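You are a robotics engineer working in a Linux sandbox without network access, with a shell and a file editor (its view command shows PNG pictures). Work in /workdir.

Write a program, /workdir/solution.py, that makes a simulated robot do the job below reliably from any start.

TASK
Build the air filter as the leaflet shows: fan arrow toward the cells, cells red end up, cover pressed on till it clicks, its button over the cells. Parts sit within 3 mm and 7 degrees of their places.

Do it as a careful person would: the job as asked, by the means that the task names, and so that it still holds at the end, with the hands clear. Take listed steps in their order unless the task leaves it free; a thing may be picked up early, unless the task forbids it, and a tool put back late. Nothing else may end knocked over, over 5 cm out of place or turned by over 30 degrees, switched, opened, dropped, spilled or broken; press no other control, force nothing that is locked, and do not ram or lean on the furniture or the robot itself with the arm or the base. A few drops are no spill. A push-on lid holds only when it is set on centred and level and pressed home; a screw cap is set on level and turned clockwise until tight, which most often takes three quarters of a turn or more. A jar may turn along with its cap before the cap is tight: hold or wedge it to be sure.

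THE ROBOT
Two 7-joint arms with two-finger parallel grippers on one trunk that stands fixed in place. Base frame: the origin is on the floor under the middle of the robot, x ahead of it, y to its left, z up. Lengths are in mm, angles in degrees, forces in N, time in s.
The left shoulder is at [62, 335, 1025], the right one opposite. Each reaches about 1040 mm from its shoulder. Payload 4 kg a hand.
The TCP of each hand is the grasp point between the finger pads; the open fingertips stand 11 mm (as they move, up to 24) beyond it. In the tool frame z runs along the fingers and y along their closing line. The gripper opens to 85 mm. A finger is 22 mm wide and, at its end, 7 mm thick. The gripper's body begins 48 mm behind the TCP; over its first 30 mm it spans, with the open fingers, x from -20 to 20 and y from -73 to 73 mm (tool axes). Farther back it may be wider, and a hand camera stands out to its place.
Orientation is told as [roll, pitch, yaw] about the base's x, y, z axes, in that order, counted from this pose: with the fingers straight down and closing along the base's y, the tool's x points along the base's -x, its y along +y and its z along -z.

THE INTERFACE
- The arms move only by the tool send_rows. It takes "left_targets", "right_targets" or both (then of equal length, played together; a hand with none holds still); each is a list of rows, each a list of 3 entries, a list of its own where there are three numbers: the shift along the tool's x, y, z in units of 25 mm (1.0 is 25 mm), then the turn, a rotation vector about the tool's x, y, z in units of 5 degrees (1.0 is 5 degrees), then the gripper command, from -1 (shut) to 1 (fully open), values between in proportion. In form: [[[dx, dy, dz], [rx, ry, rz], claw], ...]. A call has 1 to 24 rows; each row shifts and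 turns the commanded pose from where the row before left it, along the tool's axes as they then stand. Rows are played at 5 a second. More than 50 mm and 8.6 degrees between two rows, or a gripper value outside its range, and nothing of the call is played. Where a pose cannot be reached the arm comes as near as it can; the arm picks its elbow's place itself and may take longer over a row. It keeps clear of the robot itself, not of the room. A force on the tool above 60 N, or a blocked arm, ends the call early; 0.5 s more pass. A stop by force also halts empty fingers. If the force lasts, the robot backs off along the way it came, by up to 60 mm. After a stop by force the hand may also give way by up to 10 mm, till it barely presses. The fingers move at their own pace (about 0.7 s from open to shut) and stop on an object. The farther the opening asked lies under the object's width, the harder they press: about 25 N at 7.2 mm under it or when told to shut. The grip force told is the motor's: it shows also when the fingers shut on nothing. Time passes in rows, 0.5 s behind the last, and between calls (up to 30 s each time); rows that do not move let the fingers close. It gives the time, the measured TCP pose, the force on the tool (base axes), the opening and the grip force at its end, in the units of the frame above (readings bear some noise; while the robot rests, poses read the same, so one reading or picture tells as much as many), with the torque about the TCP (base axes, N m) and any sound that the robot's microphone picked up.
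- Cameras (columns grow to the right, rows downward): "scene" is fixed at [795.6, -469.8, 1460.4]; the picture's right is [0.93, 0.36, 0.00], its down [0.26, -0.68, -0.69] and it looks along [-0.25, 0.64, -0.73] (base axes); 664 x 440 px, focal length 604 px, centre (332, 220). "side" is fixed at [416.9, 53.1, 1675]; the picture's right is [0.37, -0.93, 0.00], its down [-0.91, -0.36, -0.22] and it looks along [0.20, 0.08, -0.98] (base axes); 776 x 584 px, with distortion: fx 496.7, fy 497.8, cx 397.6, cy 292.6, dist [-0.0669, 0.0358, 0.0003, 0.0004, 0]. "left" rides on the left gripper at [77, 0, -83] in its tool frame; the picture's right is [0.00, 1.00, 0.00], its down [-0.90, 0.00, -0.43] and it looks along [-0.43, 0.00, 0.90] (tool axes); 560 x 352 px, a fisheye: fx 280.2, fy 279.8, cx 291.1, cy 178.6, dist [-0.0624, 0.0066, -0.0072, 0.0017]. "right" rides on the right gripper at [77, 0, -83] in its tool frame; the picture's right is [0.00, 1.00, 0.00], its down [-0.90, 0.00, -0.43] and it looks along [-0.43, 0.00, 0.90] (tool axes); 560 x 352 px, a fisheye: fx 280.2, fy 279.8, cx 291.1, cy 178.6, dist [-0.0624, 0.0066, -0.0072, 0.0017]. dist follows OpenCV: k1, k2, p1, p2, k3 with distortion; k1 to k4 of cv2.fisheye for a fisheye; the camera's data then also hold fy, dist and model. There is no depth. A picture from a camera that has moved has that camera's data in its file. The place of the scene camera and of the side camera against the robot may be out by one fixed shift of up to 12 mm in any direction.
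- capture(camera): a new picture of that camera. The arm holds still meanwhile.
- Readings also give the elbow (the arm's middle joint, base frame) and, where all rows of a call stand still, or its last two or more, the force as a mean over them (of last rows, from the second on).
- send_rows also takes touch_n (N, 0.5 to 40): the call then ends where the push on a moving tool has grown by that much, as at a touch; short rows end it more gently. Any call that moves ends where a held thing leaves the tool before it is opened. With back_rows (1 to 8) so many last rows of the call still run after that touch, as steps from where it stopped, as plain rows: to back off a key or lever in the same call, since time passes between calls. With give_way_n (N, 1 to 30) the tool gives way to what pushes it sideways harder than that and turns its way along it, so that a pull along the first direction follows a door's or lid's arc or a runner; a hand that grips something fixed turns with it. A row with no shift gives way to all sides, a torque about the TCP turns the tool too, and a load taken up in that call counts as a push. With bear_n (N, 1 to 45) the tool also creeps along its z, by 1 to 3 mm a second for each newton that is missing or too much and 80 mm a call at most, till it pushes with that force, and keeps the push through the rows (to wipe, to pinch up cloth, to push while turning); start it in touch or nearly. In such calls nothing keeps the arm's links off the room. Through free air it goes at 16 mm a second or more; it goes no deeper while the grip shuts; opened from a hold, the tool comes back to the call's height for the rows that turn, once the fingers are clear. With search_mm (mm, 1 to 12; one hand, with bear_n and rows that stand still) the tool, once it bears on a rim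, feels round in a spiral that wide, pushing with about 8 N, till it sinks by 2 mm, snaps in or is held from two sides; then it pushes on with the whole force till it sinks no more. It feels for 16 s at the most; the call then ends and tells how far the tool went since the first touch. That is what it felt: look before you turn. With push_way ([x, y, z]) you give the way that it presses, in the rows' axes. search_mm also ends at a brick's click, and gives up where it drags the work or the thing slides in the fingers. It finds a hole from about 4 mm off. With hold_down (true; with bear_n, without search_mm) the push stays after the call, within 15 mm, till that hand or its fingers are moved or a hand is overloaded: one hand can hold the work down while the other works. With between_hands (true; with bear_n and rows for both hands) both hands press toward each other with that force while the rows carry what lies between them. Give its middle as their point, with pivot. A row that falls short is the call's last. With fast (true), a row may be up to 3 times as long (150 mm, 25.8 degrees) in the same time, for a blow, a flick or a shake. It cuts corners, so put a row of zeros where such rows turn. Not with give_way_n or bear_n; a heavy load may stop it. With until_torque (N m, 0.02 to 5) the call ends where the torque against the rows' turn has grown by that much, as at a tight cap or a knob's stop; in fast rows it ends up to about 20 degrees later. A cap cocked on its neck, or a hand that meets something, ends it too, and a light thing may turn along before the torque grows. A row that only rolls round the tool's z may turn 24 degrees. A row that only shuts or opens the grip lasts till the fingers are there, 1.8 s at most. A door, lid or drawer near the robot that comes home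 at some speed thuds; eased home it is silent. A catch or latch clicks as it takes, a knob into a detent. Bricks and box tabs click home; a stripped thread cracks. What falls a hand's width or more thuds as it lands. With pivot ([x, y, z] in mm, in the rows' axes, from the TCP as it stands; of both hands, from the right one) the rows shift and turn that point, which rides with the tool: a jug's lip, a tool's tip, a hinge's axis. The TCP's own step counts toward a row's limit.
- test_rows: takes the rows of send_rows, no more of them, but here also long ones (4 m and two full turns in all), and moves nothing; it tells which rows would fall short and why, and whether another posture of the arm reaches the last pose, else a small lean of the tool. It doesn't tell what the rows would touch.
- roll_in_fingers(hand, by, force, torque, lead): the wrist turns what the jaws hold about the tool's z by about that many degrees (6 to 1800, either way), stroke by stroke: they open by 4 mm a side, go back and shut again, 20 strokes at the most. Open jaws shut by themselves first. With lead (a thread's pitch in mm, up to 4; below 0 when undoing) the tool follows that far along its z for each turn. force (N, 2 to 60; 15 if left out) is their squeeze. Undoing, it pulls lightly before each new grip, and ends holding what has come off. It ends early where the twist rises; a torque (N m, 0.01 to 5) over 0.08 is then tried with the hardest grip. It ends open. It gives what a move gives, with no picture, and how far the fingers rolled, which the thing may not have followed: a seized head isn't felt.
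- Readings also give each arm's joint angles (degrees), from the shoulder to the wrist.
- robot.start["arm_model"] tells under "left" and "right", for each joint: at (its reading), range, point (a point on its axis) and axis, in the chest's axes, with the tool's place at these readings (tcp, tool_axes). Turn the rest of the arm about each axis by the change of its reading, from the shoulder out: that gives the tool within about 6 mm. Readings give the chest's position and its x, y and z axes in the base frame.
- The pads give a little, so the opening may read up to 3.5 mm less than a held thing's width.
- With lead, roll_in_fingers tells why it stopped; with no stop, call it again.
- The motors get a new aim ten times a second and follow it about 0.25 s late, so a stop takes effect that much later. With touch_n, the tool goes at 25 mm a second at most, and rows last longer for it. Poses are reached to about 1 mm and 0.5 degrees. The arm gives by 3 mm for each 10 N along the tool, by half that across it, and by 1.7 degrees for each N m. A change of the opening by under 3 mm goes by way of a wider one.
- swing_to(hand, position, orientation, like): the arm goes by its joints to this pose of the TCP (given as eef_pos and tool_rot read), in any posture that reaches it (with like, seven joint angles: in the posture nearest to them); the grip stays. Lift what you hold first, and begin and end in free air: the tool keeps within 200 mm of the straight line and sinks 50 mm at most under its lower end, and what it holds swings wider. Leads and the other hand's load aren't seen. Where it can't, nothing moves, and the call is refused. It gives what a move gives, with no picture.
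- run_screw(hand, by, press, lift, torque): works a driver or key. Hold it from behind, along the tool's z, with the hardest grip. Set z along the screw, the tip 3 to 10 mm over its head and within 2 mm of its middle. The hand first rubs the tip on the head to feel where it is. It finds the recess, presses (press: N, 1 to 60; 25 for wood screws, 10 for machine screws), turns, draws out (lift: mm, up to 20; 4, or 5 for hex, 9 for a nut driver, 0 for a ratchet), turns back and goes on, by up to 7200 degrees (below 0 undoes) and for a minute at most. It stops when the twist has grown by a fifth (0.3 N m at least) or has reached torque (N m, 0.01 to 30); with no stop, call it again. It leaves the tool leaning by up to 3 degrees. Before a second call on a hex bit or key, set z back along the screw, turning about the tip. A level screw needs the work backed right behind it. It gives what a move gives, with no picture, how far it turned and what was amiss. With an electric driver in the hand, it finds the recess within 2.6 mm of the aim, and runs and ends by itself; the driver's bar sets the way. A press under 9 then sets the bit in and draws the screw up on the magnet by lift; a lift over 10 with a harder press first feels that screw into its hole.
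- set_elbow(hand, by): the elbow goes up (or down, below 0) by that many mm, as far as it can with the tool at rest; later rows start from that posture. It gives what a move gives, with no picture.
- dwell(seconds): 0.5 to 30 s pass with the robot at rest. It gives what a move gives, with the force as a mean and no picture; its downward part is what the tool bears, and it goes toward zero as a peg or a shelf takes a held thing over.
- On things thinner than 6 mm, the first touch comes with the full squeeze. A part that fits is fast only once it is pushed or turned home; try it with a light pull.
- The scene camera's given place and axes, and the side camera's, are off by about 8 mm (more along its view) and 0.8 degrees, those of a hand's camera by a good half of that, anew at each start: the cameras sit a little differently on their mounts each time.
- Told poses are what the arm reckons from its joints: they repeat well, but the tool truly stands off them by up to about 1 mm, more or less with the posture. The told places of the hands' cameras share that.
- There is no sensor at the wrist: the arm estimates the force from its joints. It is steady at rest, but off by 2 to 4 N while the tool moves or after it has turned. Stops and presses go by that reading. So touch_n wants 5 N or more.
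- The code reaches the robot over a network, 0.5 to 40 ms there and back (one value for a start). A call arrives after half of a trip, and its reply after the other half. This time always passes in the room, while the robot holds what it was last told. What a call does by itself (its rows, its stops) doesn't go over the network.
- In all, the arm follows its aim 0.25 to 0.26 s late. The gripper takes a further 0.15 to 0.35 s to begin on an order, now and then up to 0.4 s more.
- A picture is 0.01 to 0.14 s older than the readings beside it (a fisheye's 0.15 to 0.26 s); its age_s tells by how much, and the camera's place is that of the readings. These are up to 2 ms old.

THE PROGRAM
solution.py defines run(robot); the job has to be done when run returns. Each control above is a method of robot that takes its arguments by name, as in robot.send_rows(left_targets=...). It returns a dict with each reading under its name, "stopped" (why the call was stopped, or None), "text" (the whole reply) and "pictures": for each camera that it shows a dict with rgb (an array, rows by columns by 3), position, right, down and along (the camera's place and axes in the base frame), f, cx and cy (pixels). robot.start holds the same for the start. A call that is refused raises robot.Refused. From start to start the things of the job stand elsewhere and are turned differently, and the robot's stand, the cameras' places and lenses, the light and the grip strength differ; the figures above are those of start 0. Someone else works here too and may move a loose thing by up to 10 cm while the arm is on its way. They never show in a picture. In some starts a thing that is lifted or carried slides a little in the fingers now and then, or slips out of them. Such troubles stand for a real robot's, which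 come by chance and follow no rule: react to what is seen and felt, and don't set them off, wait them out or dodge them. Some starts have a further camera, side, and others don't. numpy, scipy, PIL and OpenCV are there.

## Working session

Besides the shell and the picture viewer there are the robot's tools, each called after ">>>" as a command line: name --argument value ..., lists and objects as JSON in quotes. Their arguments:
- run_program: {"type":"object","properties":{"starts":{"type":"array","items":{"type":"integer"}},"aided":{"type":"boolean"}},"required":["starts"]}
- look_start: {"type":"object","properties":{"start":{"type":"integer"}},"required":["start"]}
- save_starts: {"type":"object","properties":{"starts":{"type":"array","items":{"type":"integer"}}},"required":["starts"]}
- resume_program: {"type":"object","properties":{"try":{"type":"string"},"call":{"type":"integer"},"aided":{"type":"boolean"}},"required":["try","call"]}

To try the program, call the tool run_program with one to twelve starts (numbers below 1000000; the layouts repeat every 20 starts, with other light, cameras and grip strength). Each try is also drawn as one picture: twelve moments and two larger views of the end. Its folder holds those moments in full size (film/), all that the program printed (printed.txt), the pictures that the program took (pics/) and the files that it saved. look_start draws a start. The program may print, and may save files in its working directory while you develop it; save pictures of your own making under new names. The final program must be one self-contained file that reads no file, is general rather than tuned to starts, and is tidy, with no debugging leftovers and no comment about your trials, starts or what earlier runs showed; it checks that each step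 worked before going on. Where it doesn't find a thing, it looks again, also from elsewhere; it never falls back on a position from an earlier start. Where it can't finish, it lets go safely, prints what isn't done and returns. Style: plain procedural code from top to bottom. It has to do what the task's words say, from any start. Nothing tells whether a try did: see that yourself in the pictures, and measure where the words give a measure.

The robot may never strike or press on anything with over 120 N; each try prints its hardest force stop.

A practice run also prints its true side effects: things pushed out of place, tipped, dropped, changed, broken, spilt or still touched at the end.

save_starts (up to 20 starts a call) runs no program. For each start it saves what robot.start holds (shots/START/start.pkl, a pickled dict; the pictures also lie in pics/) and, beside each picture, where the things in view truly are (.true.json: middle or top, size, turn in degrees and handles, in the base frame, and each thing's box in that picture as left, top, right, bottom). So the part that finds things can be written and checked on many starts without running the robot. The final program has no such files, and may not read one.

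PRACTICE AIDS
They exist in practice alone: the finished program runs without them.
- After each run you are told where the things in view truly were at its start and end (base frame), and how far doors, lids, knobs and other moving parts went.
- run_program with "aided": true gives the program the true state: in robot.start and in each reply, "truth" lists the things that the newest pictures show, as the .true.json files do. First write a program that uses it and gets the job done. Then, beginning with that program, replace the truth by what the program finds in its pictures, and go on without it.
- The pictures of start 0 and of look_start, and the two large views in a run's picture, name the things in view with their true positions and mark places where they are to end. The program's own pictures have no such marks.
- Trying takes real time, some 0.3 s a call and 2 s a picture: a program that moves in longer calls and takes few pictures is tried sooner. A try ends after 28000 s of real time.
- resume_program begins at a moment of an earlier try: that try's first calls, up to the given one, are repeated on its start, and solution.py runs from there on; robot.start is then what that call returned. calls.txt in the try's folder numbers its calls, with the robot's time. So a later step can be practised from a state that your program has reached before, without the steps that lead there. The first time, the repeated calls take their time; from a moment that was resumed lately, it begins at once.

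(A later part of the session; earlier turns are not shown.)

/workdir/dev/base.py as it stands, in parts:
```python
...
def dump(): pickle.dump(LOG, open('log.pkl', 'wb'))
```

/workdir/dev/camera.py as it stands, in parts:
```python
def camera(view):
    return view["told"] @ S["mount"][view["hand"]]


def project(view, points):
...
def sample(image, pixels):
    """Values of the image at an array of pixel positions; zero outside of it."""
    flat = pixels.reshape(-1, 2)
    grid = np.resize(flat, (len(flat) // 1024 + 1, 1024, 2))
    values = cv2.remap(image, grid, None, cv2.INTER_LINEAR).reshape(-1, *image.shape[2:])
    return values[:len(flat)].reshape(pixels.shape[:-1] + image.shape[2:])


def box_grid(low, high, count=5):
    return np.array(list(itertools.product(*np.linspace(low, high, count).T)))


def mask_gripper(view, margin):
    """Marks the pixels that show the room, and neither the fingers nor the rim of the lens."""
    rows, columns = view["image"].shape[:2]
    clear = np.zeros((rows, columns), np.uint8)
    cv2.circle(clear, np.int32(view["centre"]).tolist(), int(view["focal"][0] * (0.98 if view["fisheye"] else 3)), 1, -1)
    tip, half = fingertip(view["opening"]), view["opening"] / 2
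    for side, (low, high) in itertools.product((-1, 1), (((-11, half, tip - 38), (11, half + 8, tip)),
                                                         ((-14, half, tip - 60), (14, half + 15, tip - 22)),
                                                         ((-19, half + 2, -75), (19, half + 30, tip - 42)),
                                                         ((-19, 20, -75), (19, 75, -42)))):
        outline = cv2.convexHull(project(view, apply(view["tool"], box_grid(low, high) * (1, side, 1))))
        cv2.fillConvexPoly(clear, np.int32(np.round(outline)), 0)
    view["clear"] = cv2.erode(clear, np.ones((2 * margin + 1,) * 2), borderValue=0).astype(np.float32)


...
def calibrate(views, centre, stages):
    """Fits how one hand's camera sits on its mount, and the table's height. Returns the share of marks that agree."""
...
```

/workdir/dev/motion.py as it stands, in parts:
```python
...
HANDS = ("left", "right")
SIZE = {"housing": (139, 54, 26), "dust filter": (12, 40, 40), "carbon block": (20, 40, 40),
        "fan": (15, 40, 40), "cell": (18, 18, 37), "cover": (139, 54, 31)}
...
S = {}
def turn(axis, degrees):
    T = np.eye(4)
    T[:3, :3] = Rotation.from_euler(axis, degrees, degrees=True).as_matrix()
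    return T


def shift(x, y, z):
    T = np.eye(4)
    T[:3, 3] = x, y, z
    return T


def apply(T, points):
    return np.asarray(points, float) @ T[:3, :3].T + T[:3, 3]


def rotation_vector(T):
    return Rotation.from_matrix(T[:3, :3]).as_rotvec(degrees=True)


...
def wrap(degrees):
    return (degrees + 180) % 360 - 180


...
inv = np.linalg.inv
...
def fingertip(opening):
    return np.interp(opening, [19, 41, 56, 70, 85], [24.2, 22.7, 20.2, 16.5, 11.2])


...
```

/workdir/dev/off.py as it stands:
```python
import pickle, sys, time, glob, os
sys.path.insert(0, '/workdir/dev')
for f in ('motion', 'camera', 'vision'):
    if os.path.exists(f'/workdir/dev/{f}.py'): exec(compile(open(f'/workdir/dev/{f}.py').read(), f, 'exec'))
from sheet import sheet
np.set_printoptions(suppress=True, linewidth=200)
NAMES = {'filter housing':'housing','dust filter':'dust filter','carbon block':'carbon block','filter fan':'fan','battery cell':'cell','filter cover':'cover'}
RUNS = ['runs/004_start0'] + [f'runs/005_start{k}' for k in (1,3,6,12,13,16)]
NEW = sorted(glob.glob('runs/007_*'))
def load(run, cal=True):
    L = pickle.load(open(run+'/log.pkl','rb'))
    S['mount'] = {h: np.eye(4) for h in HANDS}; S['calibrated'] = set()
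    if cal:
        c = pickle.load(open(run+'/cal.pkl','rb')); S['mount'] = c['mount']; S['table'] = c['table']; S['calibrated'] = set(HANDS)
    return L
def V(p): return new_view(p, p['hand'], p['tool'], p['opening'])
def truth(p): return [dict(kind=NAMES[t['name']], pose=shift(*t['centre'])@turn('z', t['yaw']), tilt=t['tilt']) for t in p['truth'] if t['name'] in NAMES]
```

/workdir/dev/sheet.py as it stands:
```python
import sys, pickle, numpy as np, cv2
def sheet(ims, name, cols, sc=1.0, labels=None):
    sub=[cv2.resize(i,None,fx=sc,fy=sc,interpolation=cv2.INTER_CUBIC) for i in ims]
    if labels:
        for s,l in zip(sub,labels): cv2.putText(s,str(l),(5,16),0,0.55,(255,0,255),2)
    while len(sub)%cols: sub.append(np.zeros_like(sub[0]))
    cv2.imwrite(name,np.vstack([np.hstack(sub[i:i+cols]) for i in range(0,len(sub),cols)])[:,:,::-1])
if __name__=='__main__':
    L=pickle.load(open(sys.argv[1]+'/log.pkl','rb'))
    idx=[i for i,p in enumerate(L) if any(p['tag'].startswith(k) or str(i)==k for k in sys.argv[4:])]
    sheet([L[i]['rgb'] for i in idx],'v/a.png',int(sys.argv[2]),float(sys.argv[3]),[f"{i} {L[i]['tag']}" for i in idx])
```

View /workdir/v/a.png

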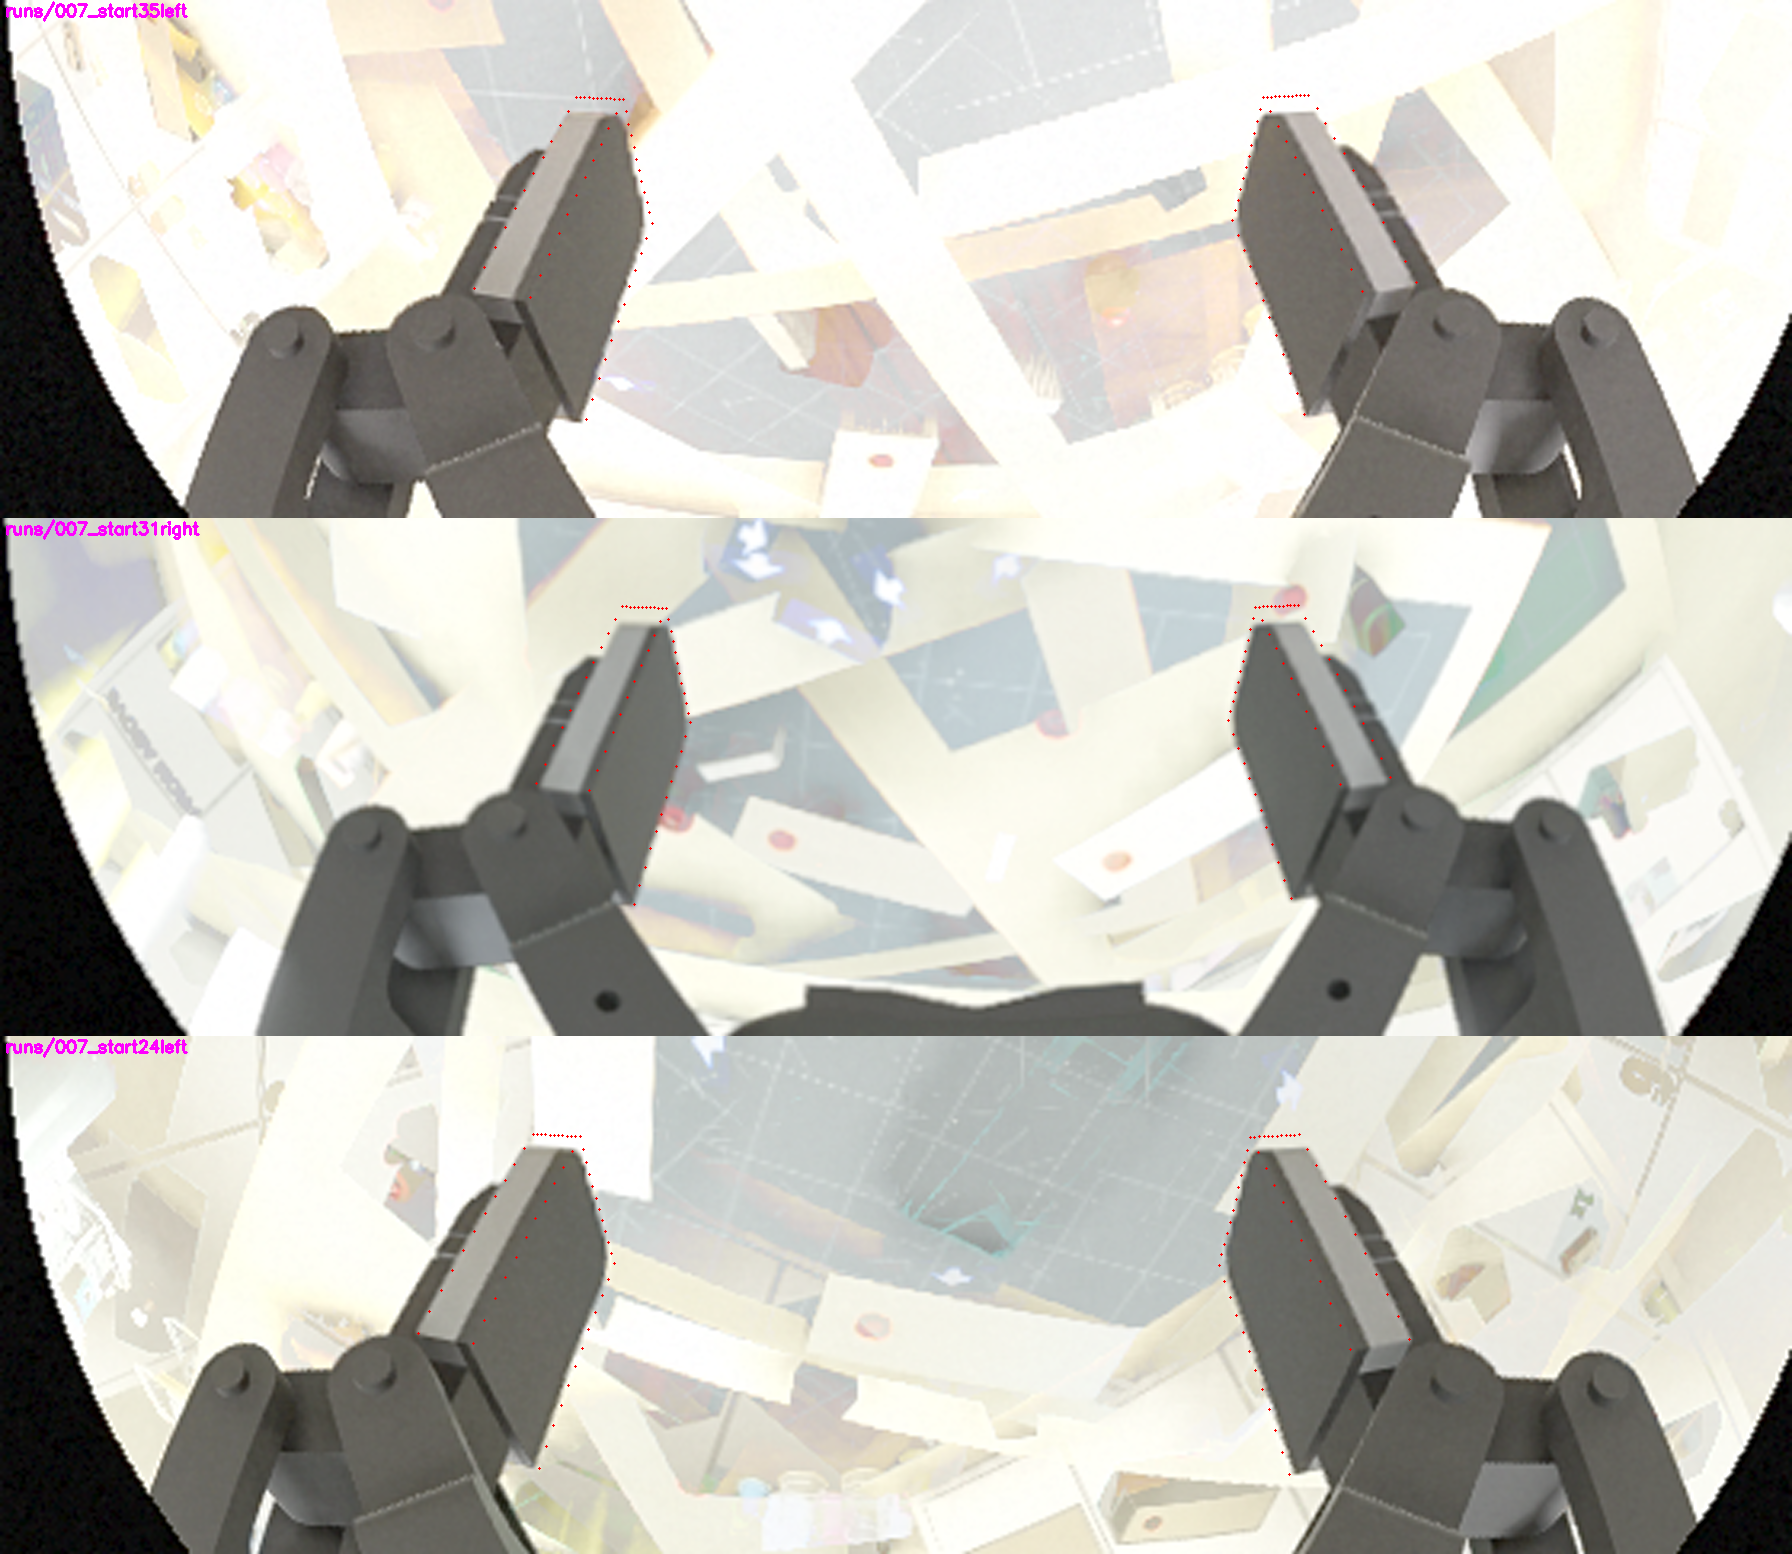

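```bash
cd /workdir && python3 - <<'EOF'
import pickle, numpy as np
exec(open('dev/off.py').read())
S['verbose']=0
# mat calibration for the older logs, seeded with the known table
for run in RUNS:
    L=load(run,False); tabs=[]
    for hand in HANDS:
        vs=[V(p) for p in L if p['hand']==hand and p['tag'] in('survey','calib')]
        S['table']=730.; calibrate(vs,vs[-1]['tool'][:3,3],((250,2,14),(250,1,10),(220,0.6,5))); tabs.append(S['table'])
        print(run,hand,S['mount'][hand][:3,3].round(2),rotation_vector(S['mount'][hand]).round(2),round(S['table'],2))
    pickle.dump(dict(mount=S['mount'],table=np.mean(tabs)),open(run+'/cal.pkl','wb'))
L=load('runs/005_start3')
def orth(p,T,xr,yr,k=8):
    x,y=np.meshgrid(np.arange(xr[0],xr[1],1/k),np.arange(yr[1],yr[0],-1/k))
    v=V(p); o=cv2.remap(p['rgb'],project(v,apply(T,np.dstack([x,y,0*x]))),None,cv2.INTER_CUBIC)
    o=np.uint8(255*(o/255.)**0.75)
    for a in range(int(xr[0]),int(xr[1]),5): cv2.line(o,(int((a-xr[0])*k),0),(int((a-xr[0])*k),6+6*(a%10==0)+10*(a==0)),(255,255,0))
    for a in range(int(yr[0]),int(yr[1]),5): cv2.line(o,(0,int((yr[1]-a)*k)),(6+6*(a%10==0)+10*(a==0),int((yr[1]-a)*k)),(255,255,0))
    return o
ims=[];lab=[]
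def part(p,kind):
    return min((q for q in truth(p) if q['kind']==kind),key=lambda q:np.linalg.norm(q['pose'][:3,3]-p['tool'][:3,3]))['pose']
for p in L:
    for kind in ('dust filter','carbon block','fan','cell'):
        if p['tag']=='near '+kind:
            T=part(p,kind); ims.append(orth(p,T@shift(0,0,SIZE[kind][2]/2),(-25,25),(-25,25))); lab.append(kind)
p=[p for p in L if p['tag']=='near cover'][0]; T=part(p,'cover')
ims.append(orth(p,T@shift(50,0,15.5),(-25,25),(-25,25))); lab.append('cover x+50')
for i,kind in ((4,'fan'),(17,'fan'),(13,'carbon block'),(4,'cell'),(16,'cell')):
    p=L[i]; T=min((q for q in truth(p) if q['kind']==kind),key=lambda q:np.linalg.norm(q['pose'][:3,3]-camera(V(p))[:3,3]))['pose']
    c=apply(inv(T),camera(V(p))[:3,3])
    if kind=='cell': F=T@turn('z',np.degrees(np.arctan2(c[1],c[0])))@shift(9,0,0)
    else: F=T@turn('z',180*(c[0]<0))@shift(SIZE[kind][0]/2,0,0)
    ims.append(orth(p,F@turn('z',90)@turn('x',90),(-25,25),(-25,25))); lab.append(kind+' face %d'%np.sign(c[0]))
sheet(ims,'v/a.png',4,1,lab)
EOF
```

```text
runs/004_start0 left [-4.53  1.69  1.34] [ 0.27 -0.2   0.24] 730.47
runs/004_start0 right [-0.2   4.51 -9.83] [0.4  0.51 0.3 ] 730.57
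runs/005_start1 left [ 5.92 -3.38 -0.8 ] [-0.09 -0.19 -0.24] 730.71
runs/005_start1 right [-1.18  0.32 -2.99] [-0.07  0.17 -0.54] 730.39
runs/005_start3 left [ 0.05 -3.23  6.01] [-0.36  0.27 -0.47] 729.95
runs/005_start3 right [-0.    0.01  2.39] [-0.41 -0.05  0.07] 730.64
runs/005_start6 left [-0.97 -2.48  7.88] [-0.03 -0.27 -0.21] 730.78
runs/005_start6 right [ 1.84  5.66 -5.96] [ 0.32 -0.17  0.19] 729.39
runs/005_start12 left [-2.7  -4.42 -1.89] [-0.15 -0.06  0.25] 730.67
runs/005_start12 right [-3.83 -1.36 -6.02] [0.13 0.06 0.26] 730.46
runs/005_start13 left [ 0.92 -5.5  -8.92] [-0.06 -0.18 -0.12] 730.28
runs/005_start13 right [-2.83  1.84 -2.74] [-0.15  0.03 -0.04] 730.23
runs/005_start16 left [0.07 3.35 1.1 ] [ 0.02  0.32 -0.15] 730.81
runs/005_start16 right [ 1.01  1.66 -2.27] [0.4  0.05 0.42] 729.33
```

View /workdir/v/a.png

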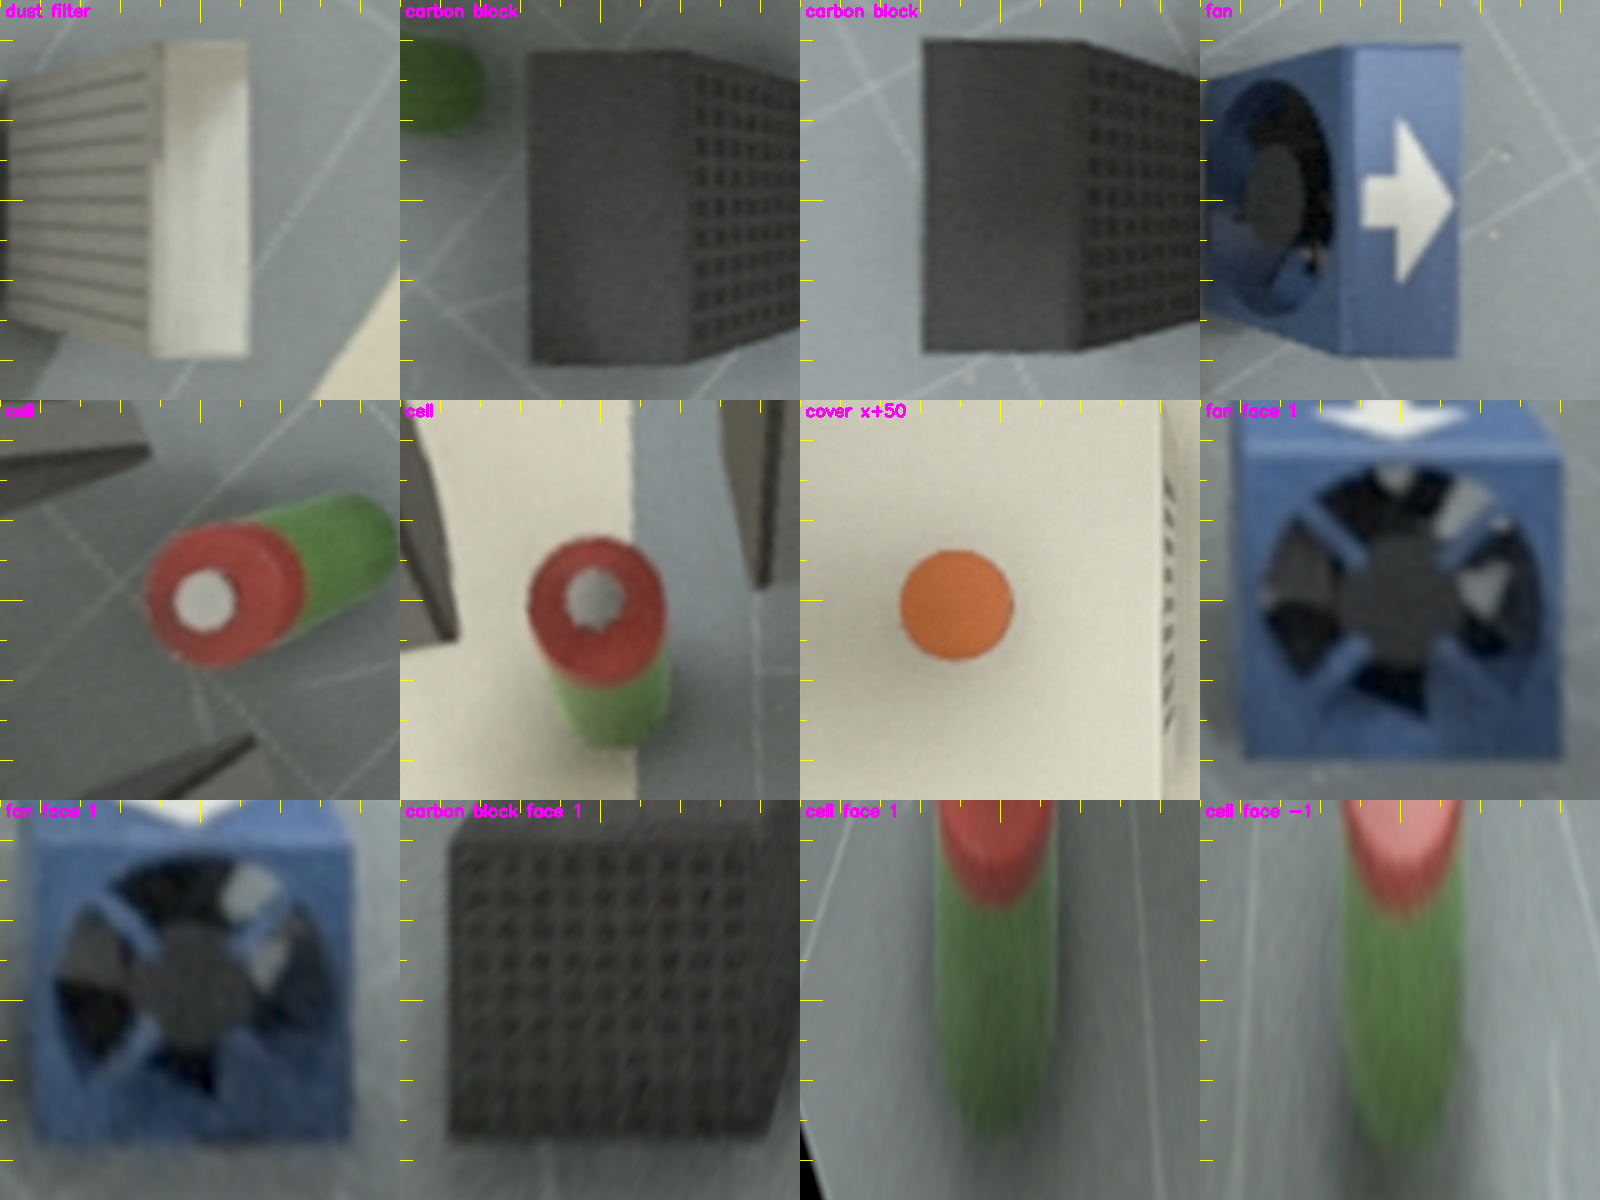

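```bash
cd /workdir && python3 - <<'EOF'
exec(open('dev/off.py').read())
rng=np.random.default_rng(0)
D={}
for run in RUNS+NEW:
    if run.endswith('29'): continue
    L=load(run)
    for p in L:
        if p['tag'] not in ('survey','calib') and not p['tag'].startswith('hover'): continue
        v=V(p); T=truth(p); o=camera(v)[:3,3]
        for q in T:
            k=q['kind']; h=np.array(SIZE[k])/2
            if q['tilt']>3 or q['pose'][2,3]>751: continue
            c=apply(inv(q['pose']),o); e=c[:2]/np.linalg.norm(c[:2])
            sets={k:[(0,14*s,h[2]) for s in(1,-1)]} if k not in('cell','housing') else {}
            if k=='cell':
                sets={'red':[(5.8*np.cos(a),5.8*np.sin(a),17.5) for a in (0,2,4)]}
                if np.linalg.norm(c[:2])>0.5*c[2]: sets['green']=[(*(9*e),-2)]
            if k=='housing': sets={k:[(-30,0,-9),(0,0,-9),(30,15,8),(50,-15,8),(0,22,13)]}
            if k=='cover': sets['button']=[(44.4,0,15.5)]
            if k in('cover','dust filter') and abs(c[0])>0.6*c[2] and k=='dust filter': sets['dust side']=[(np.sign(c[0])*6,0,5)]
            for name,pts in sets.items():
                uv=project(v,apply(q['pose'],pts)); ok=sample(v['clear'],uv)>0.99
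                if np.linalg.norm(c[:2])<1.3*c[2]: D.setdefault(name,[]).extend(sample(v['image'],uv)[ok])
        mid=np.mean([q['pose'][:3,3] for q in T],0) if T else None
        if mid is not None:
            uv=project(v,np.c_[mid[:2]+rng.normal(0,120,(8,2)),np.full(8,730)]); ok=sample(v['clear'],uv)>0.99
            D.setdefault('ground',[]).extend(sample(v['image'],uv)[ok])
pickle.dump(D,open('dev/colours.pkl','wb'))
cols={'ground':(200,200,200),'housing':(0,160,160),'fan':(0,0,255),'red':(255,0,0),'green':(0,200,0),'button':(255,150,0),'carbon block':(0,0,0),'dust filter':(255,0,255),'dust side':(150,0,150),'cover':(160,160,0)}
A=np.full((900,900,3),255,np.uint8);B=A.copy()
for n,c in cols.items():
    x=np.log(np.array(D[n])+20); u=x[:,0]-x[:,1]; w=x[:,2]-x[:,1]; b=np.array(D[n]).mean(1)
    for i in range(len(u)):
        cv2.circle(A,(int(450+u[i]*400),int(450-w[i]*400)),1,c,-1); cv2.circle(B,(int(450+(u[i]-w[i])*400),int(890-b[i]*3.4)),1,c,-1)
    print(n,len(u),*[np.percentile(z,[3,50,97]).round(2) for z in(u,w,b)])
for t in np.arange(-1,1.1,0.2):
    for I in(A,B): cv2.putText(I,'%.1f'%t,(int(440+t*400),890),0,0.4,(0,0,0))
    cv2.putText(A,'%.1f'%t,(0,int(455-t*400)),0,0.4,(0,0,0))
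for t in range(0,255,25): cv2.putText(B,str(t),(0,int(893-t*3.4)),0,0.4,(0,0,0))
sheet([A,B],'v/a.png',2,1,['log R/G vs log B/G','log R/B vs mean'])
EOF
```

```text
ground 2342 [-0.36 -0.04  0.15] [-0.26 -0.02  0.08] [ 46.09 125.89 236.29]
housing 1394 [-0.45 -0.36 -0.19] [-0.07 -0.    0.07] [ 48.18  97.26 150.6 ]
fan 436 [-0.34 -0.25 -0.16] [0.22 0.31 0.41] [ 84.15 124.23 173.98]
red 1239 [0.26 0.65 0.84] [-0.17 -0.09  0.01] [ 75.07 115.64 181.39]
green 311 [-0.39 -0.3  -0.25] [-0.68 -0.57 -0.44] [40.08 59.42 92.66]
button 206 [0.36 0.55 0.66] [-0.6  -0.48 -0.27] [ 87.59 134.88 174.82]
carbon block 885 [-0.06  0.01  0.05] [-0.08 -0.02  0.04] [41.53 64.58 96.83]
dust filter 423 [-0.05  0.    0.04] [-0.11 -0.04  0.01] [167.11 229.13 254.74]
dust side 58 [-0.05  0.01  0.05] [-0.13 -0.08 -0.02] [ 97.68 127.93 196.01]
cover 416 [-0.03  0.01  0.07] [-0.19 -0.1  -0.  ] [145.94 215.26 254.48]
```

View /workdir/v/a.png

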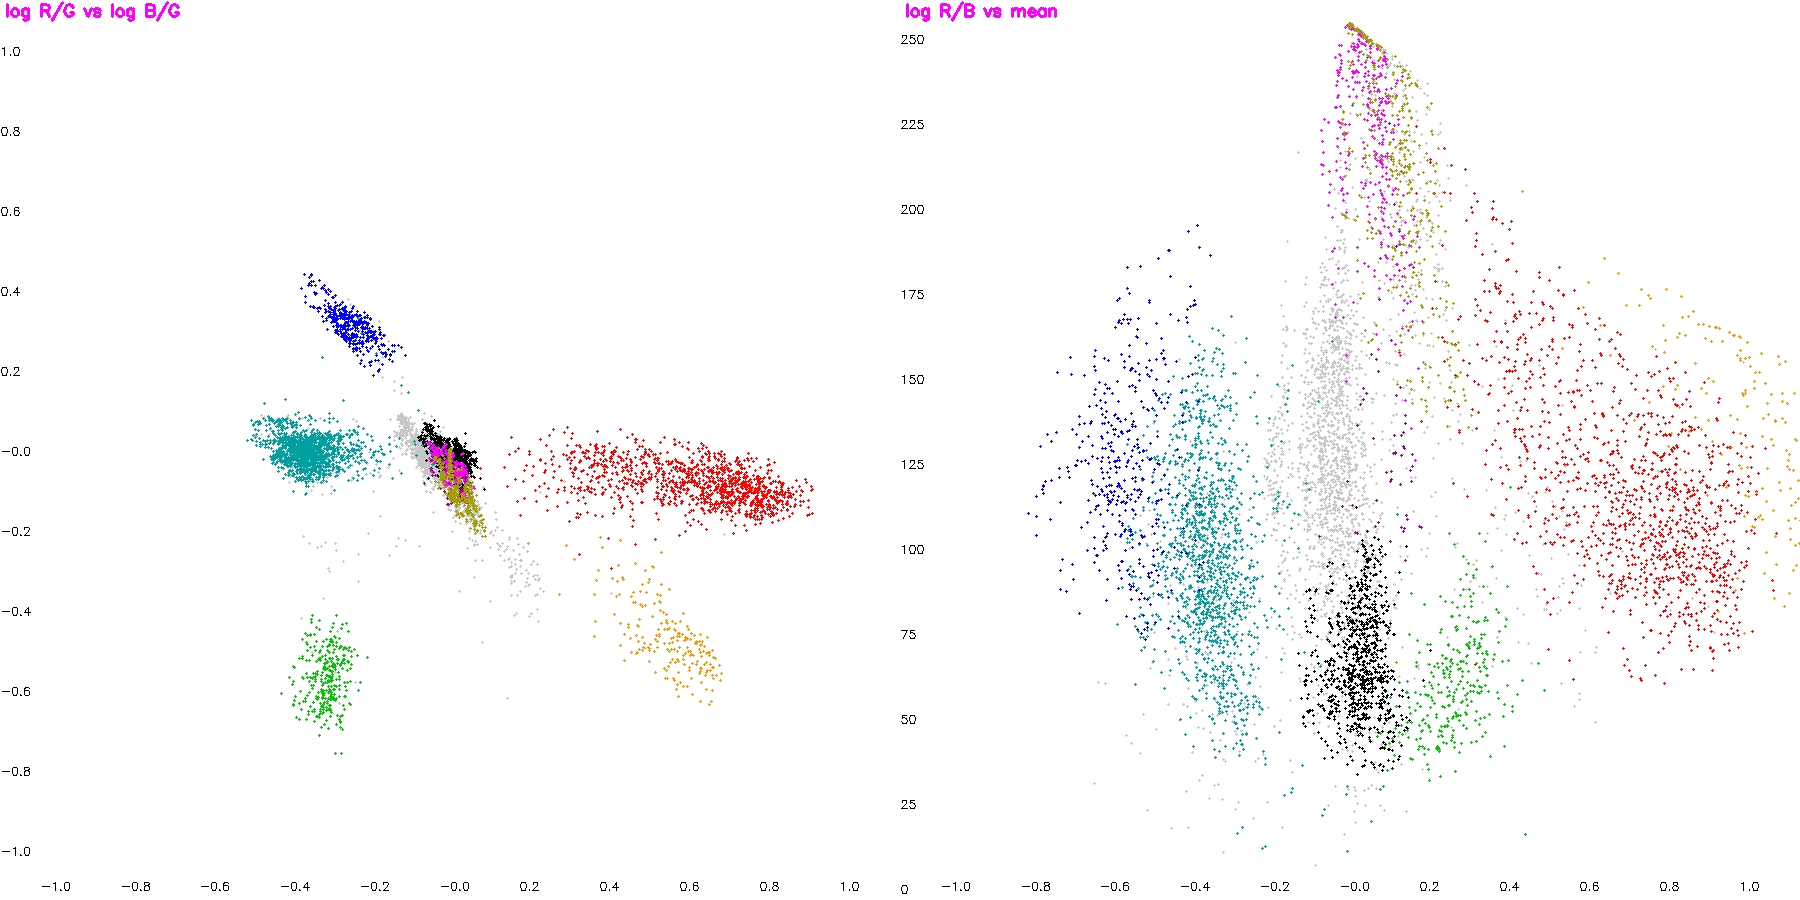

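```bash
cd /workdir && python3 - <<'EOF'
exec(open('dev/off.py').read())
def orth(p,T,xr,yr,k=8):
    x,y=np.meshgrid(np.arange(xr[0],xr[1],1/k),np.arange(yr[1],yr[0],-1/k))
    v=V(p); o=cv2.remap(p['rgb'],project(v,apply(T,np.dstack([x,y,0*x]))),None,cv2.INTER_CUBIC)
    o=np.uint8(255*np.clip(o/170.,0,1)**0.8)
    for a in range(int(xr[0]),int(xr[1]),5):
        cv2.line(o,(int((a-xr[0])*k),0),(int((a-xr[0])*k),6+6*(a%10==0)+10*(a==0)),(255,255,0))
        if a%20==0: cv2.putText(o,str(a),(int((a-xr[0])*k)-8,34),0,0.4,(255,255,0))
    for a in range(int(yr[0]),int(yr[1]),5): cv2.line(o,(0,int((yr[1]-a)*k)),(6+6*(a%10==0)+10*(a==0),int((yr[1]-a)*k)),(255,255,0))
    return o
ims=[];lab=[]
for run,idx in (('runs/005_start3',(22,23)),('runs/007_start39',(19,15,16)),('runs/007_start29',())):
    L=load(run)
    for i in idx:
        p=L[i]; T=[q for q in truth(p) if q['kind']=='housing'][0]['pose']
        c=apply(inv(T),camera(V(p))[:3,3])
        ims.append(orth(p,T@shift(0,0,13 if i!=23 else 9),(-80,80),(-35,35),5.6)); lab.append(str(c.round()))
c=apply(inv(T),camera(V(p))[:3,3])
ims.append(orth(p,T@turn('z',180*(c[1]>0))@shift(0,-27,0)@turn('x',90),(-80,80),(-35,35),5.6)); lab.append('side')
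sheet(ims,'v/a.png',2,1,lab)
EOF
```

```text
(no output)
```

View /workdir/v/a.png

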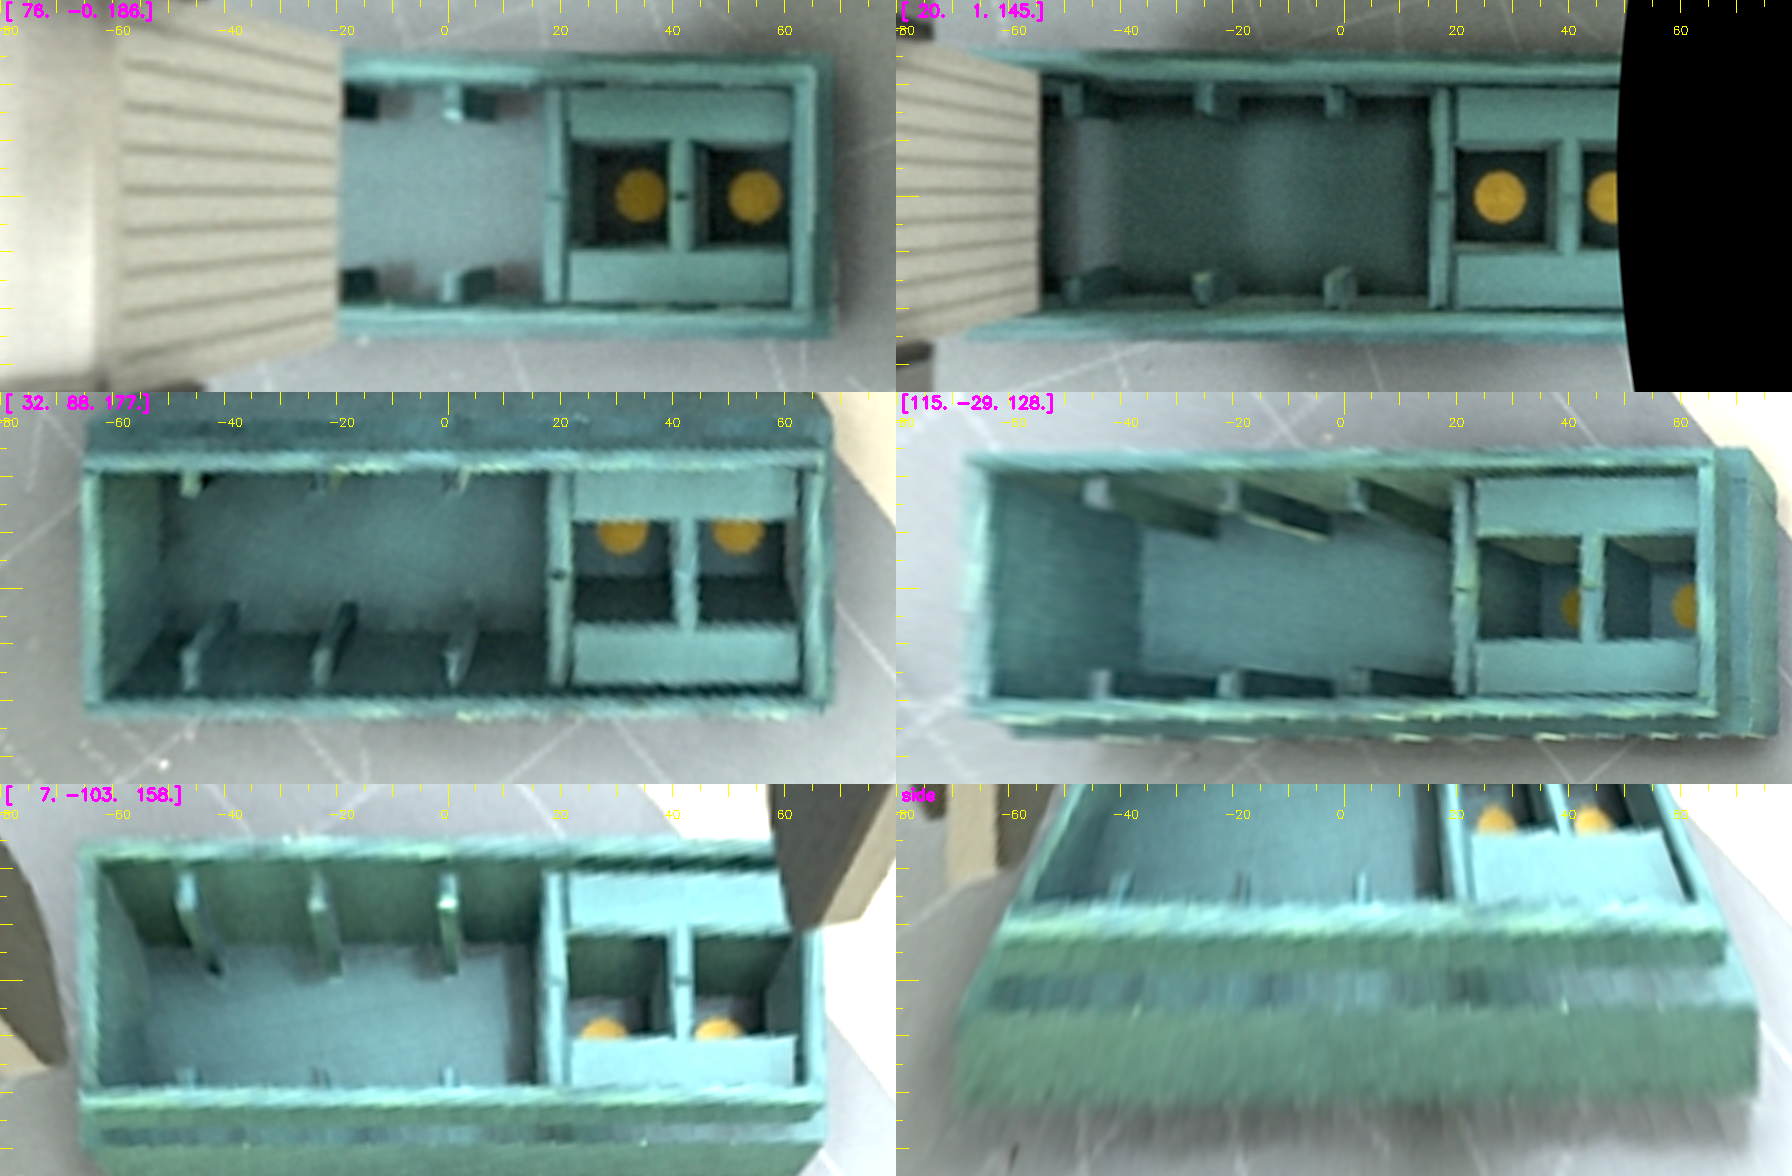

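```bash
cd /workdir && cp dev/camera.py dev/camera_mat.py && python3 - <<'EOF'
s=open('dev/camera.py').read()
s=s[:s.index("def mask_gripper")]
s+='''def ramp(x, zero, one):
    return np.clip((x - zero) / (one - zero), 0, 1)


def peak_offset(before, at, after):
    return 0.5 * (before - after) / np.minimum(before - 2 * at + after, -1e-9)


def mask_gripper(view):
    """Marks the pixels that show the room, and neither the fingers nor the rim of the lens."""
    clear = np.zeros(view["image"].shape[:2], np.uint8)
    cv2.circle(clear, np.int32(view["centre"]).tolist(), int(view["focal"][0] * (0.98 if view["fisheye"] else 3)), 1, -1)
    tip, half = fingertip(view["opening"]), view["opening"] / 2
    for side, (low, high) in itertools.product((-1, 1), (((-11, half, tip - 38), (11, half + 7, tip)),
                                                         ((-8, half, tip - 50), (8, half + 14, tip - 5)),
                                                         ((-14, half + 4, -75), (15, half + 34, tip - 38)),
                                                         ((-19, 0, -85), (19, 72, -52)))):
        outline = cv2.convexHull(project(view, apply(view["tool"], box_grid(low, high) * (1, side, 1))))
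        cv2.fillConvexPoly(clear, np.int32(np.round(outline)), 0)
    view["clear"] = np.float32(cv2.erode(clear, np.ones((7, 7)), borderValue=0))


def colour_maps(image):
    """For each pixel, how well it matches each of COLOURS."""
    logs = np.log(image + 20)
    chroma = logs[..., 0] - logs[..., 1] + 1j * (logs[..., 2] - logs[..., 1])
    hue, strength, light = np.angle(chroma, deg=True), np.abs(chroma), image.mean(2)
    light = light / np.clip(np.median(light[light > 45]), 100, 160)
    maps = {name: ramp(strength, least, least + 0.08) * ramp(np.abs(wrap(hue - middle)), width + 10, width)
            for name, (middle, width, least) in HUES.items()}
    maps["black"] = ramp(light, 0.8, 0.6) * ramp(strength, 0.22, 0.14)
    maps["white"] = ramp(light, 0.6, 1.1) * ramp(strength, 0.34, 0.26)
    return {name: np.float32(values) for name, values in maps.items()}


def new_view(picture, hand, pose, opening):
    told = shift(*picture["position"])
    told[:3, :3] = Rotation.from_matrix(np.array([picture[k] for k in ("right", "down", "along")]).T).as_matrix()
    image = cv2.GaussianBlur(np.float32(picture["rgb"]), (0, 0), 0.7)
    view = dict(hand=hand, told=told, tool=pose, opening=opening, image=image, colours=colour_maps(image),
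                focal=(picture["f"], picture.get("fy", picture["f"])), centre=(picture["cx"], picture["cy"]),
                dist=picture.get("dist", ()), fisheye=picture.get("model") == "fisheye")
    mask_gripper(view)
    return view


def calibrate_on_fingers(views):
    """Shifts the camera on its mount until the open fingers' outline lies on their dark shapes."""
    view = views[0]
    light = np.log(np.max([other["image"].mean(2) for other in views], 0) + 20)
    edges = np.vstack([line(a, b, 1.5) for a, b in FINGER_OUTLINE])
    edges = np.vstack([edges, edges * (1, -1, 1, -1, 1, -1)])
    points, best = apply(view["tool"], edges[:, :3]), np.zeros(3)
    along = project(view, apply(view["tool"], edges[:, :3] + edges[:, 3:])) - project(view, points)
    outward = np.float32(along[:, ::-1] * (-1, 1) / np.linalg.norm(along, axis=1)[:, None])
    for span, step, gap in ((18, 1.5, 3), (2, 0.4, 1.5), (0.4, 0.1, 1)):
        tries = best + box_grid([-span] * 3, [span] * 3, int(2 * span / step) + 1)
        pixels = project(view, points - (tries @ camera(view)[:3, :3].T)[:, None])
        contrast = sample(light, pixels + gap * outward) - sample(light, pixels - gap * outward)
        best = tries[np.argmax(np.tanh(2 * contrast).mean(1))]
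    S["mount"][view["hand"]] = S["mount"][view["hand"]] @ shift(*best)
    for view in views:
        mask_gripper(view)
'''
open('dev/camera.py','w').write(s)
EOF
cat > dev/vision.py <<'EOF'
HUES = {"teal": (180, 18, 0.16), "blue": (128, 16, 0.17), "red": (-6, 15, 0.2), "green": (-118, 18, 0.22), "orange": (-42, 9, 0.3)}
FINGER_OUTLINE = [((-11, 43, -24), (-11, 43, 9)), ((-9, 43, 11), (8, 43, 11)), ((9.3, 44, 10), (9.3, 48.5, 10)),
                  ((9.3, 44, 10), (9.3, 48.5, 10)), ((11, 49.5, 6), (11, 49.5, 1))]


def line(a, b, spacing=3.0):
    """Points along an edge, each with the edge's direction."""
    a, way = np.array(a, float), np.subtract(b, a)
    length = np.linalg.norm(way)
    count = max(1, round(length / spacing))
    return np.c_[a + np.outer((np.arange(count) + 0.5) / count, way), np.tile(way / length, (count, 1))]
EOF
cat > dev/t4.py <<'EOF'
exec(open('dev/off.py').read())
for run in RUNS+NEW:
    L=load(run); ref=dict(S['mount'])
    for hand in HANDS:
        S['mount'][hand]=np.eye(4); t=time.time()
        vs=[V(p) for p in L if p['hand']==hand and p['tag']=='survey']
        calibrate_on_fingers(vs)
        tipc=apply(inv(vs[0]['told'])@vs[0]['tool'],(0,0,5))
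        print(run,hand,S['mount'][hand][:3,3].round(1),ref[hand][:3,3].round(1),'tip diff',(apply(inv(S['mount'][hand]),tipc)-apply(inv(ref[hand]),tipc)).round(2),round(time.time()-t,1))
EOF
python3 dev/t4.py
```

```text
runs/004_start0 left [14.7 10.2  2. ] [-4.5  1.7  1.3] tip diff [-19.76  -9.02  -0.5 ] 0.3
runs/004_start0 right [ 1.3 19.7 11.1] [-0.2  4.5 -9.8] tip diff [ -0.55 -16.05 -20.74] 0.2
runs/005_start1 left [ 6.1 16.4 14.2] [ 5.9 -3.4 -0.8] tip diff [ -0.41 -19.58 -15.08] 0.2
runs/005_start1 right [-0.8 19.2 10.6] [-1.2  0.3 -3. ] tip diff [  0.24 -18.74 -13.63] 0.2
runs/005_start3 left [ 1.6 17.7 19.2] [ 0.  -3.2  6. ] tip diff [ -0.77 -20.25 -13.41] 0.2
runs/005_start3 right [ 0.3 19.3 15.5] [-0.   0.   2.4] tip diff [ -0.44 -18.51 -13.33] 0.2
runs/005_start6 left [-2.  17.8 20.4] [-1.  -2.5  7.9] tip diff [  0.66 -20.23 -12.53] 0.2
runs/005_start6 right [ 12.1  17.2 -13.6] [ 1.8  5.7 -6. ] tip diff [-10.69 -12.2    7.78] 0.2
runs/005_start12 left [-3.5 15.9 12.7] [-2.7 -4.4 -1.9] tip diff [  0.52 -20.   -14.69] 0.2
runs/005_start12 right [-3.7 17.8  8.2] [-3.8 -1.4 -6. ] tip diff [ -0.16 -19.42 -14.15] 0.2
runs/005_start13 left [ 0.1 12.7  9.7] [ 0.9 -5.5 -8.9] tip diff [  0.51 -18.08 -18.66] 0.2
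runs/005_start13 right [-2.4 19.7 15.8] [-2.8  1.8 -2.7] tip diff [ -0.36 -17.57 -18.62] 0.3
runs/005_start16 left [18.6 14.8  3. ] [0.1 3.4 1.1] tip diff [-17.83 -11.49  -1.88] 0.2
runs/005_start16 right [ 0.5 19.5 14.1] [ 1.   1.7 -2.3] tip diff [  0.4  -18.65 -16.16] 0.2
runs/007_start22 left [ 2.4 16.8 20.4] [ 1.6 -3.3  9.4] tip diff [ -0.51 -20.68 -10.83] 0.2
runs/007_start22 right [-1.7 18.4 11.4] [-1.4  0.2 -2.9] tip diff [ -0.5  -19.24 -13.97] 0.2
runs/007_start24 left [-5.3 18.5  2.2] [2.8 1.3 8. ] tip diff [  8.1  -16.41   5.57] 0.2
runs/007_start24 right [18.2 11.1 10. ] [8.5 1.  4.3] tip diff [ -9.48 -10.27  -5.58] 0.2
runs/007_start25 left [13.7 17.7  6.4] [-1.7  3.   0.4] tip diff [-15.01 -14.52  -6.1 ] 0.2
runs/007_start25 right [ 3.1 15.3 16.4] [ 1.8 -4.3  2.2] tip diff [ -0.38 -19.71 -14.18] 0.2
runs/007_start27 left [ 3.1 18.7 12.6] [ 3.3 -1.6 -1.3] tip diff [  0.08 -18.87 -14.33] 0.2
runs/007_start27 right [-5.7 16.9 11.9] [-5.9 -4.6 -0. ] tip diff [ -0.4  -21.19 -12.02] 0.2
runs/007_start28 left [-15.1  14.7 -16.1] [ 0.2  5.7 -3.8] tip diff [15.97 -8.96 12.26] 0.3
runs/007_start28 right [-1.6 20.  16.1] [-0.9  0.2  2.9] tip diff [  0.07 -20.2  -13.12] 0.2
runs/007_start29 left [-1.9 15.2 13.4] [-4.2 -2.7 -3. ] tip diff [ -0.68 -18.54 -16.27] 0.2
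runs/007_start29 right [ 1.6 16.4 15.9] [ 1.6 -3.6  3. ] tip diff [ -0.2  -19.44 -13.06] 0.2
runs/007_start30 left [-1.1 16.7 16.2] [-2.   0.5 -3.3] tip diff [ -0.09 -16.33 -19.48] 0.2
runs/007_start30 right [-3.1 16.2 13.7] [-3.8 -3.5 -0.2] tip diff [ -0.35 -18.99 -14.14] 0.2
runs/007_start31 left [ 3.  18.8 16.9] [ 2.4 -1.4  2.4] tip diff [ -0.72 -19.47 -14.67] 0.2
runs/007_start31 right [-3.8 16.4  9.5] [-3.3 -1.1 -9.6] tip diff [ -0.29 -15.79 -19.49] 0.2
runs/007_start34 left [-4.  19.7  7.1] [-2.8 -1.1 -5.7] tip diff [  0.58 -20.47 -12.84] 0.2
runs/007_start34 right [ 3.6 19.5 16. ] [ 3.6 -0.2  1.5] tip diff [ -0.18 -19.79 -14.43] 0.2
runs/007_start35 left [-1.3 20.1 16.5] [-1.7  1.   1.4] tip diff [ -0.19 -19.24 -15.01] 0.2
runs/007_start35 right [-0.5 18.9 11.4] [-0.7  2.5 -7.4] tip diff [  0.14 -15.57 -18.97] 0.2
runs/007_start37 left [-17.9   1.   -9. ] [ 3.2 -0.5  9.6] tip diff [21.45 -0.29 18.23] 0.2
runs/007_start37 right [ 1.8 17.4  7.5] [ 1.9 -2.  -4.9] tip diff [  0.41 -19.59 -12.39] 0.2
runs/007_start39 left [ 3.7 19.5 12.6] [ 2.2 -0.7 -2. ] tip diff [ -0.33 -20.34 -14.56] 0.2
runs/007_start39 right [-9.  19.6  8.3] [ 3.6  3.5 -1.8] tip diff [ 12.29 -15.98 -10.14] 0.2
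```

```bash
cd /workdir && sed -i 's/along\[:, ::-1\] \* (-1, 1)/along[:, ::-1] * (1, -1)/' dev/camera.py && python3 dev/t4.py | awk '{print $1,$2,$(NF-5),$(NF-4),$(NF-3),$(NF-2),$(NF-1)}' | sed 's/runs.00._//' | paste - - 
```

```text
start0 left [ 0.54 0.28 -0. ]	start0 right tip diff [-0.75 0.45 -0.24]
start1 left tip diff [-0.61 0.12 -0.48]	start1 right tip diff [0.24 1.06 0.67]
start3 left tip diff [-0.97 -0.35 0.49]	start3 right tip diff [-0.44 0.89 1.17]
start6 left diff [ 0.76 0.37 -0.23]	start6 right diff [ 0.71 -1. 1.28]
start12 left diff [ 0.52 0.1 -0.89]	start12 right tip diff [-0.06 0.48 0.05]
start13 left tip diff [0.61 0.02 0.14]	start13 right tip diff [-0.26 -0.17 0.48]
start16 left tip diff [0.07 1.01 0.02]	start16 right diff [ 0.4 -0.25 0.14]
start22 left tip diff [-0.61 0.12 0.27]	start22 right tip diff [-0.4 0.46 0.23]
start24 left tip diff [-0.1 -0.31 -0.03]	start24 right tip diff [-0.18 -0.17 0.82]
start25 left diff [-0.21 -0.02 -0.2 ]	start25 right tip diff [-0.58 -0.11 0.32]
start27 left tip diff [-0.02 -0.37 1.37]	start27 right tip diff [-0.1 -0.19 0.08]
start28 left diff [ 0.67 -0.36 -1.34]	start28 right diff [ 0.17 -0.3 -0.02]
start29 left tip diff [-0.88 1.36 -2.67]	start29 right tip diff [-0.1 0.36 1.04]
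start30 left tip diff [-0.29 1.07 -0.28]	start30 right tip diff [-0.15 0.61 0.66]
start31 left tip diff [-0.72 0.33 -0.77]	start31 right tip diff [0.11 0.71 1.21]
start34 left diff [ 0.68 0.03 -0.24]	start34 right tip diff [-0.28 -0.39 0.87]
start35 left tip diff [-0.19 0.16 0.09]	start35 right tip diff [0.14 0.93 1.03]
start37 left diff [ 0.75 1.01 -0.37]	start37 right tip diff [0.41 0.41 0.21]
start39 left tip diff [-0.43 -0.54 -0.86]	start39 right tip diff [-0.51 0.22 -1.34]
```

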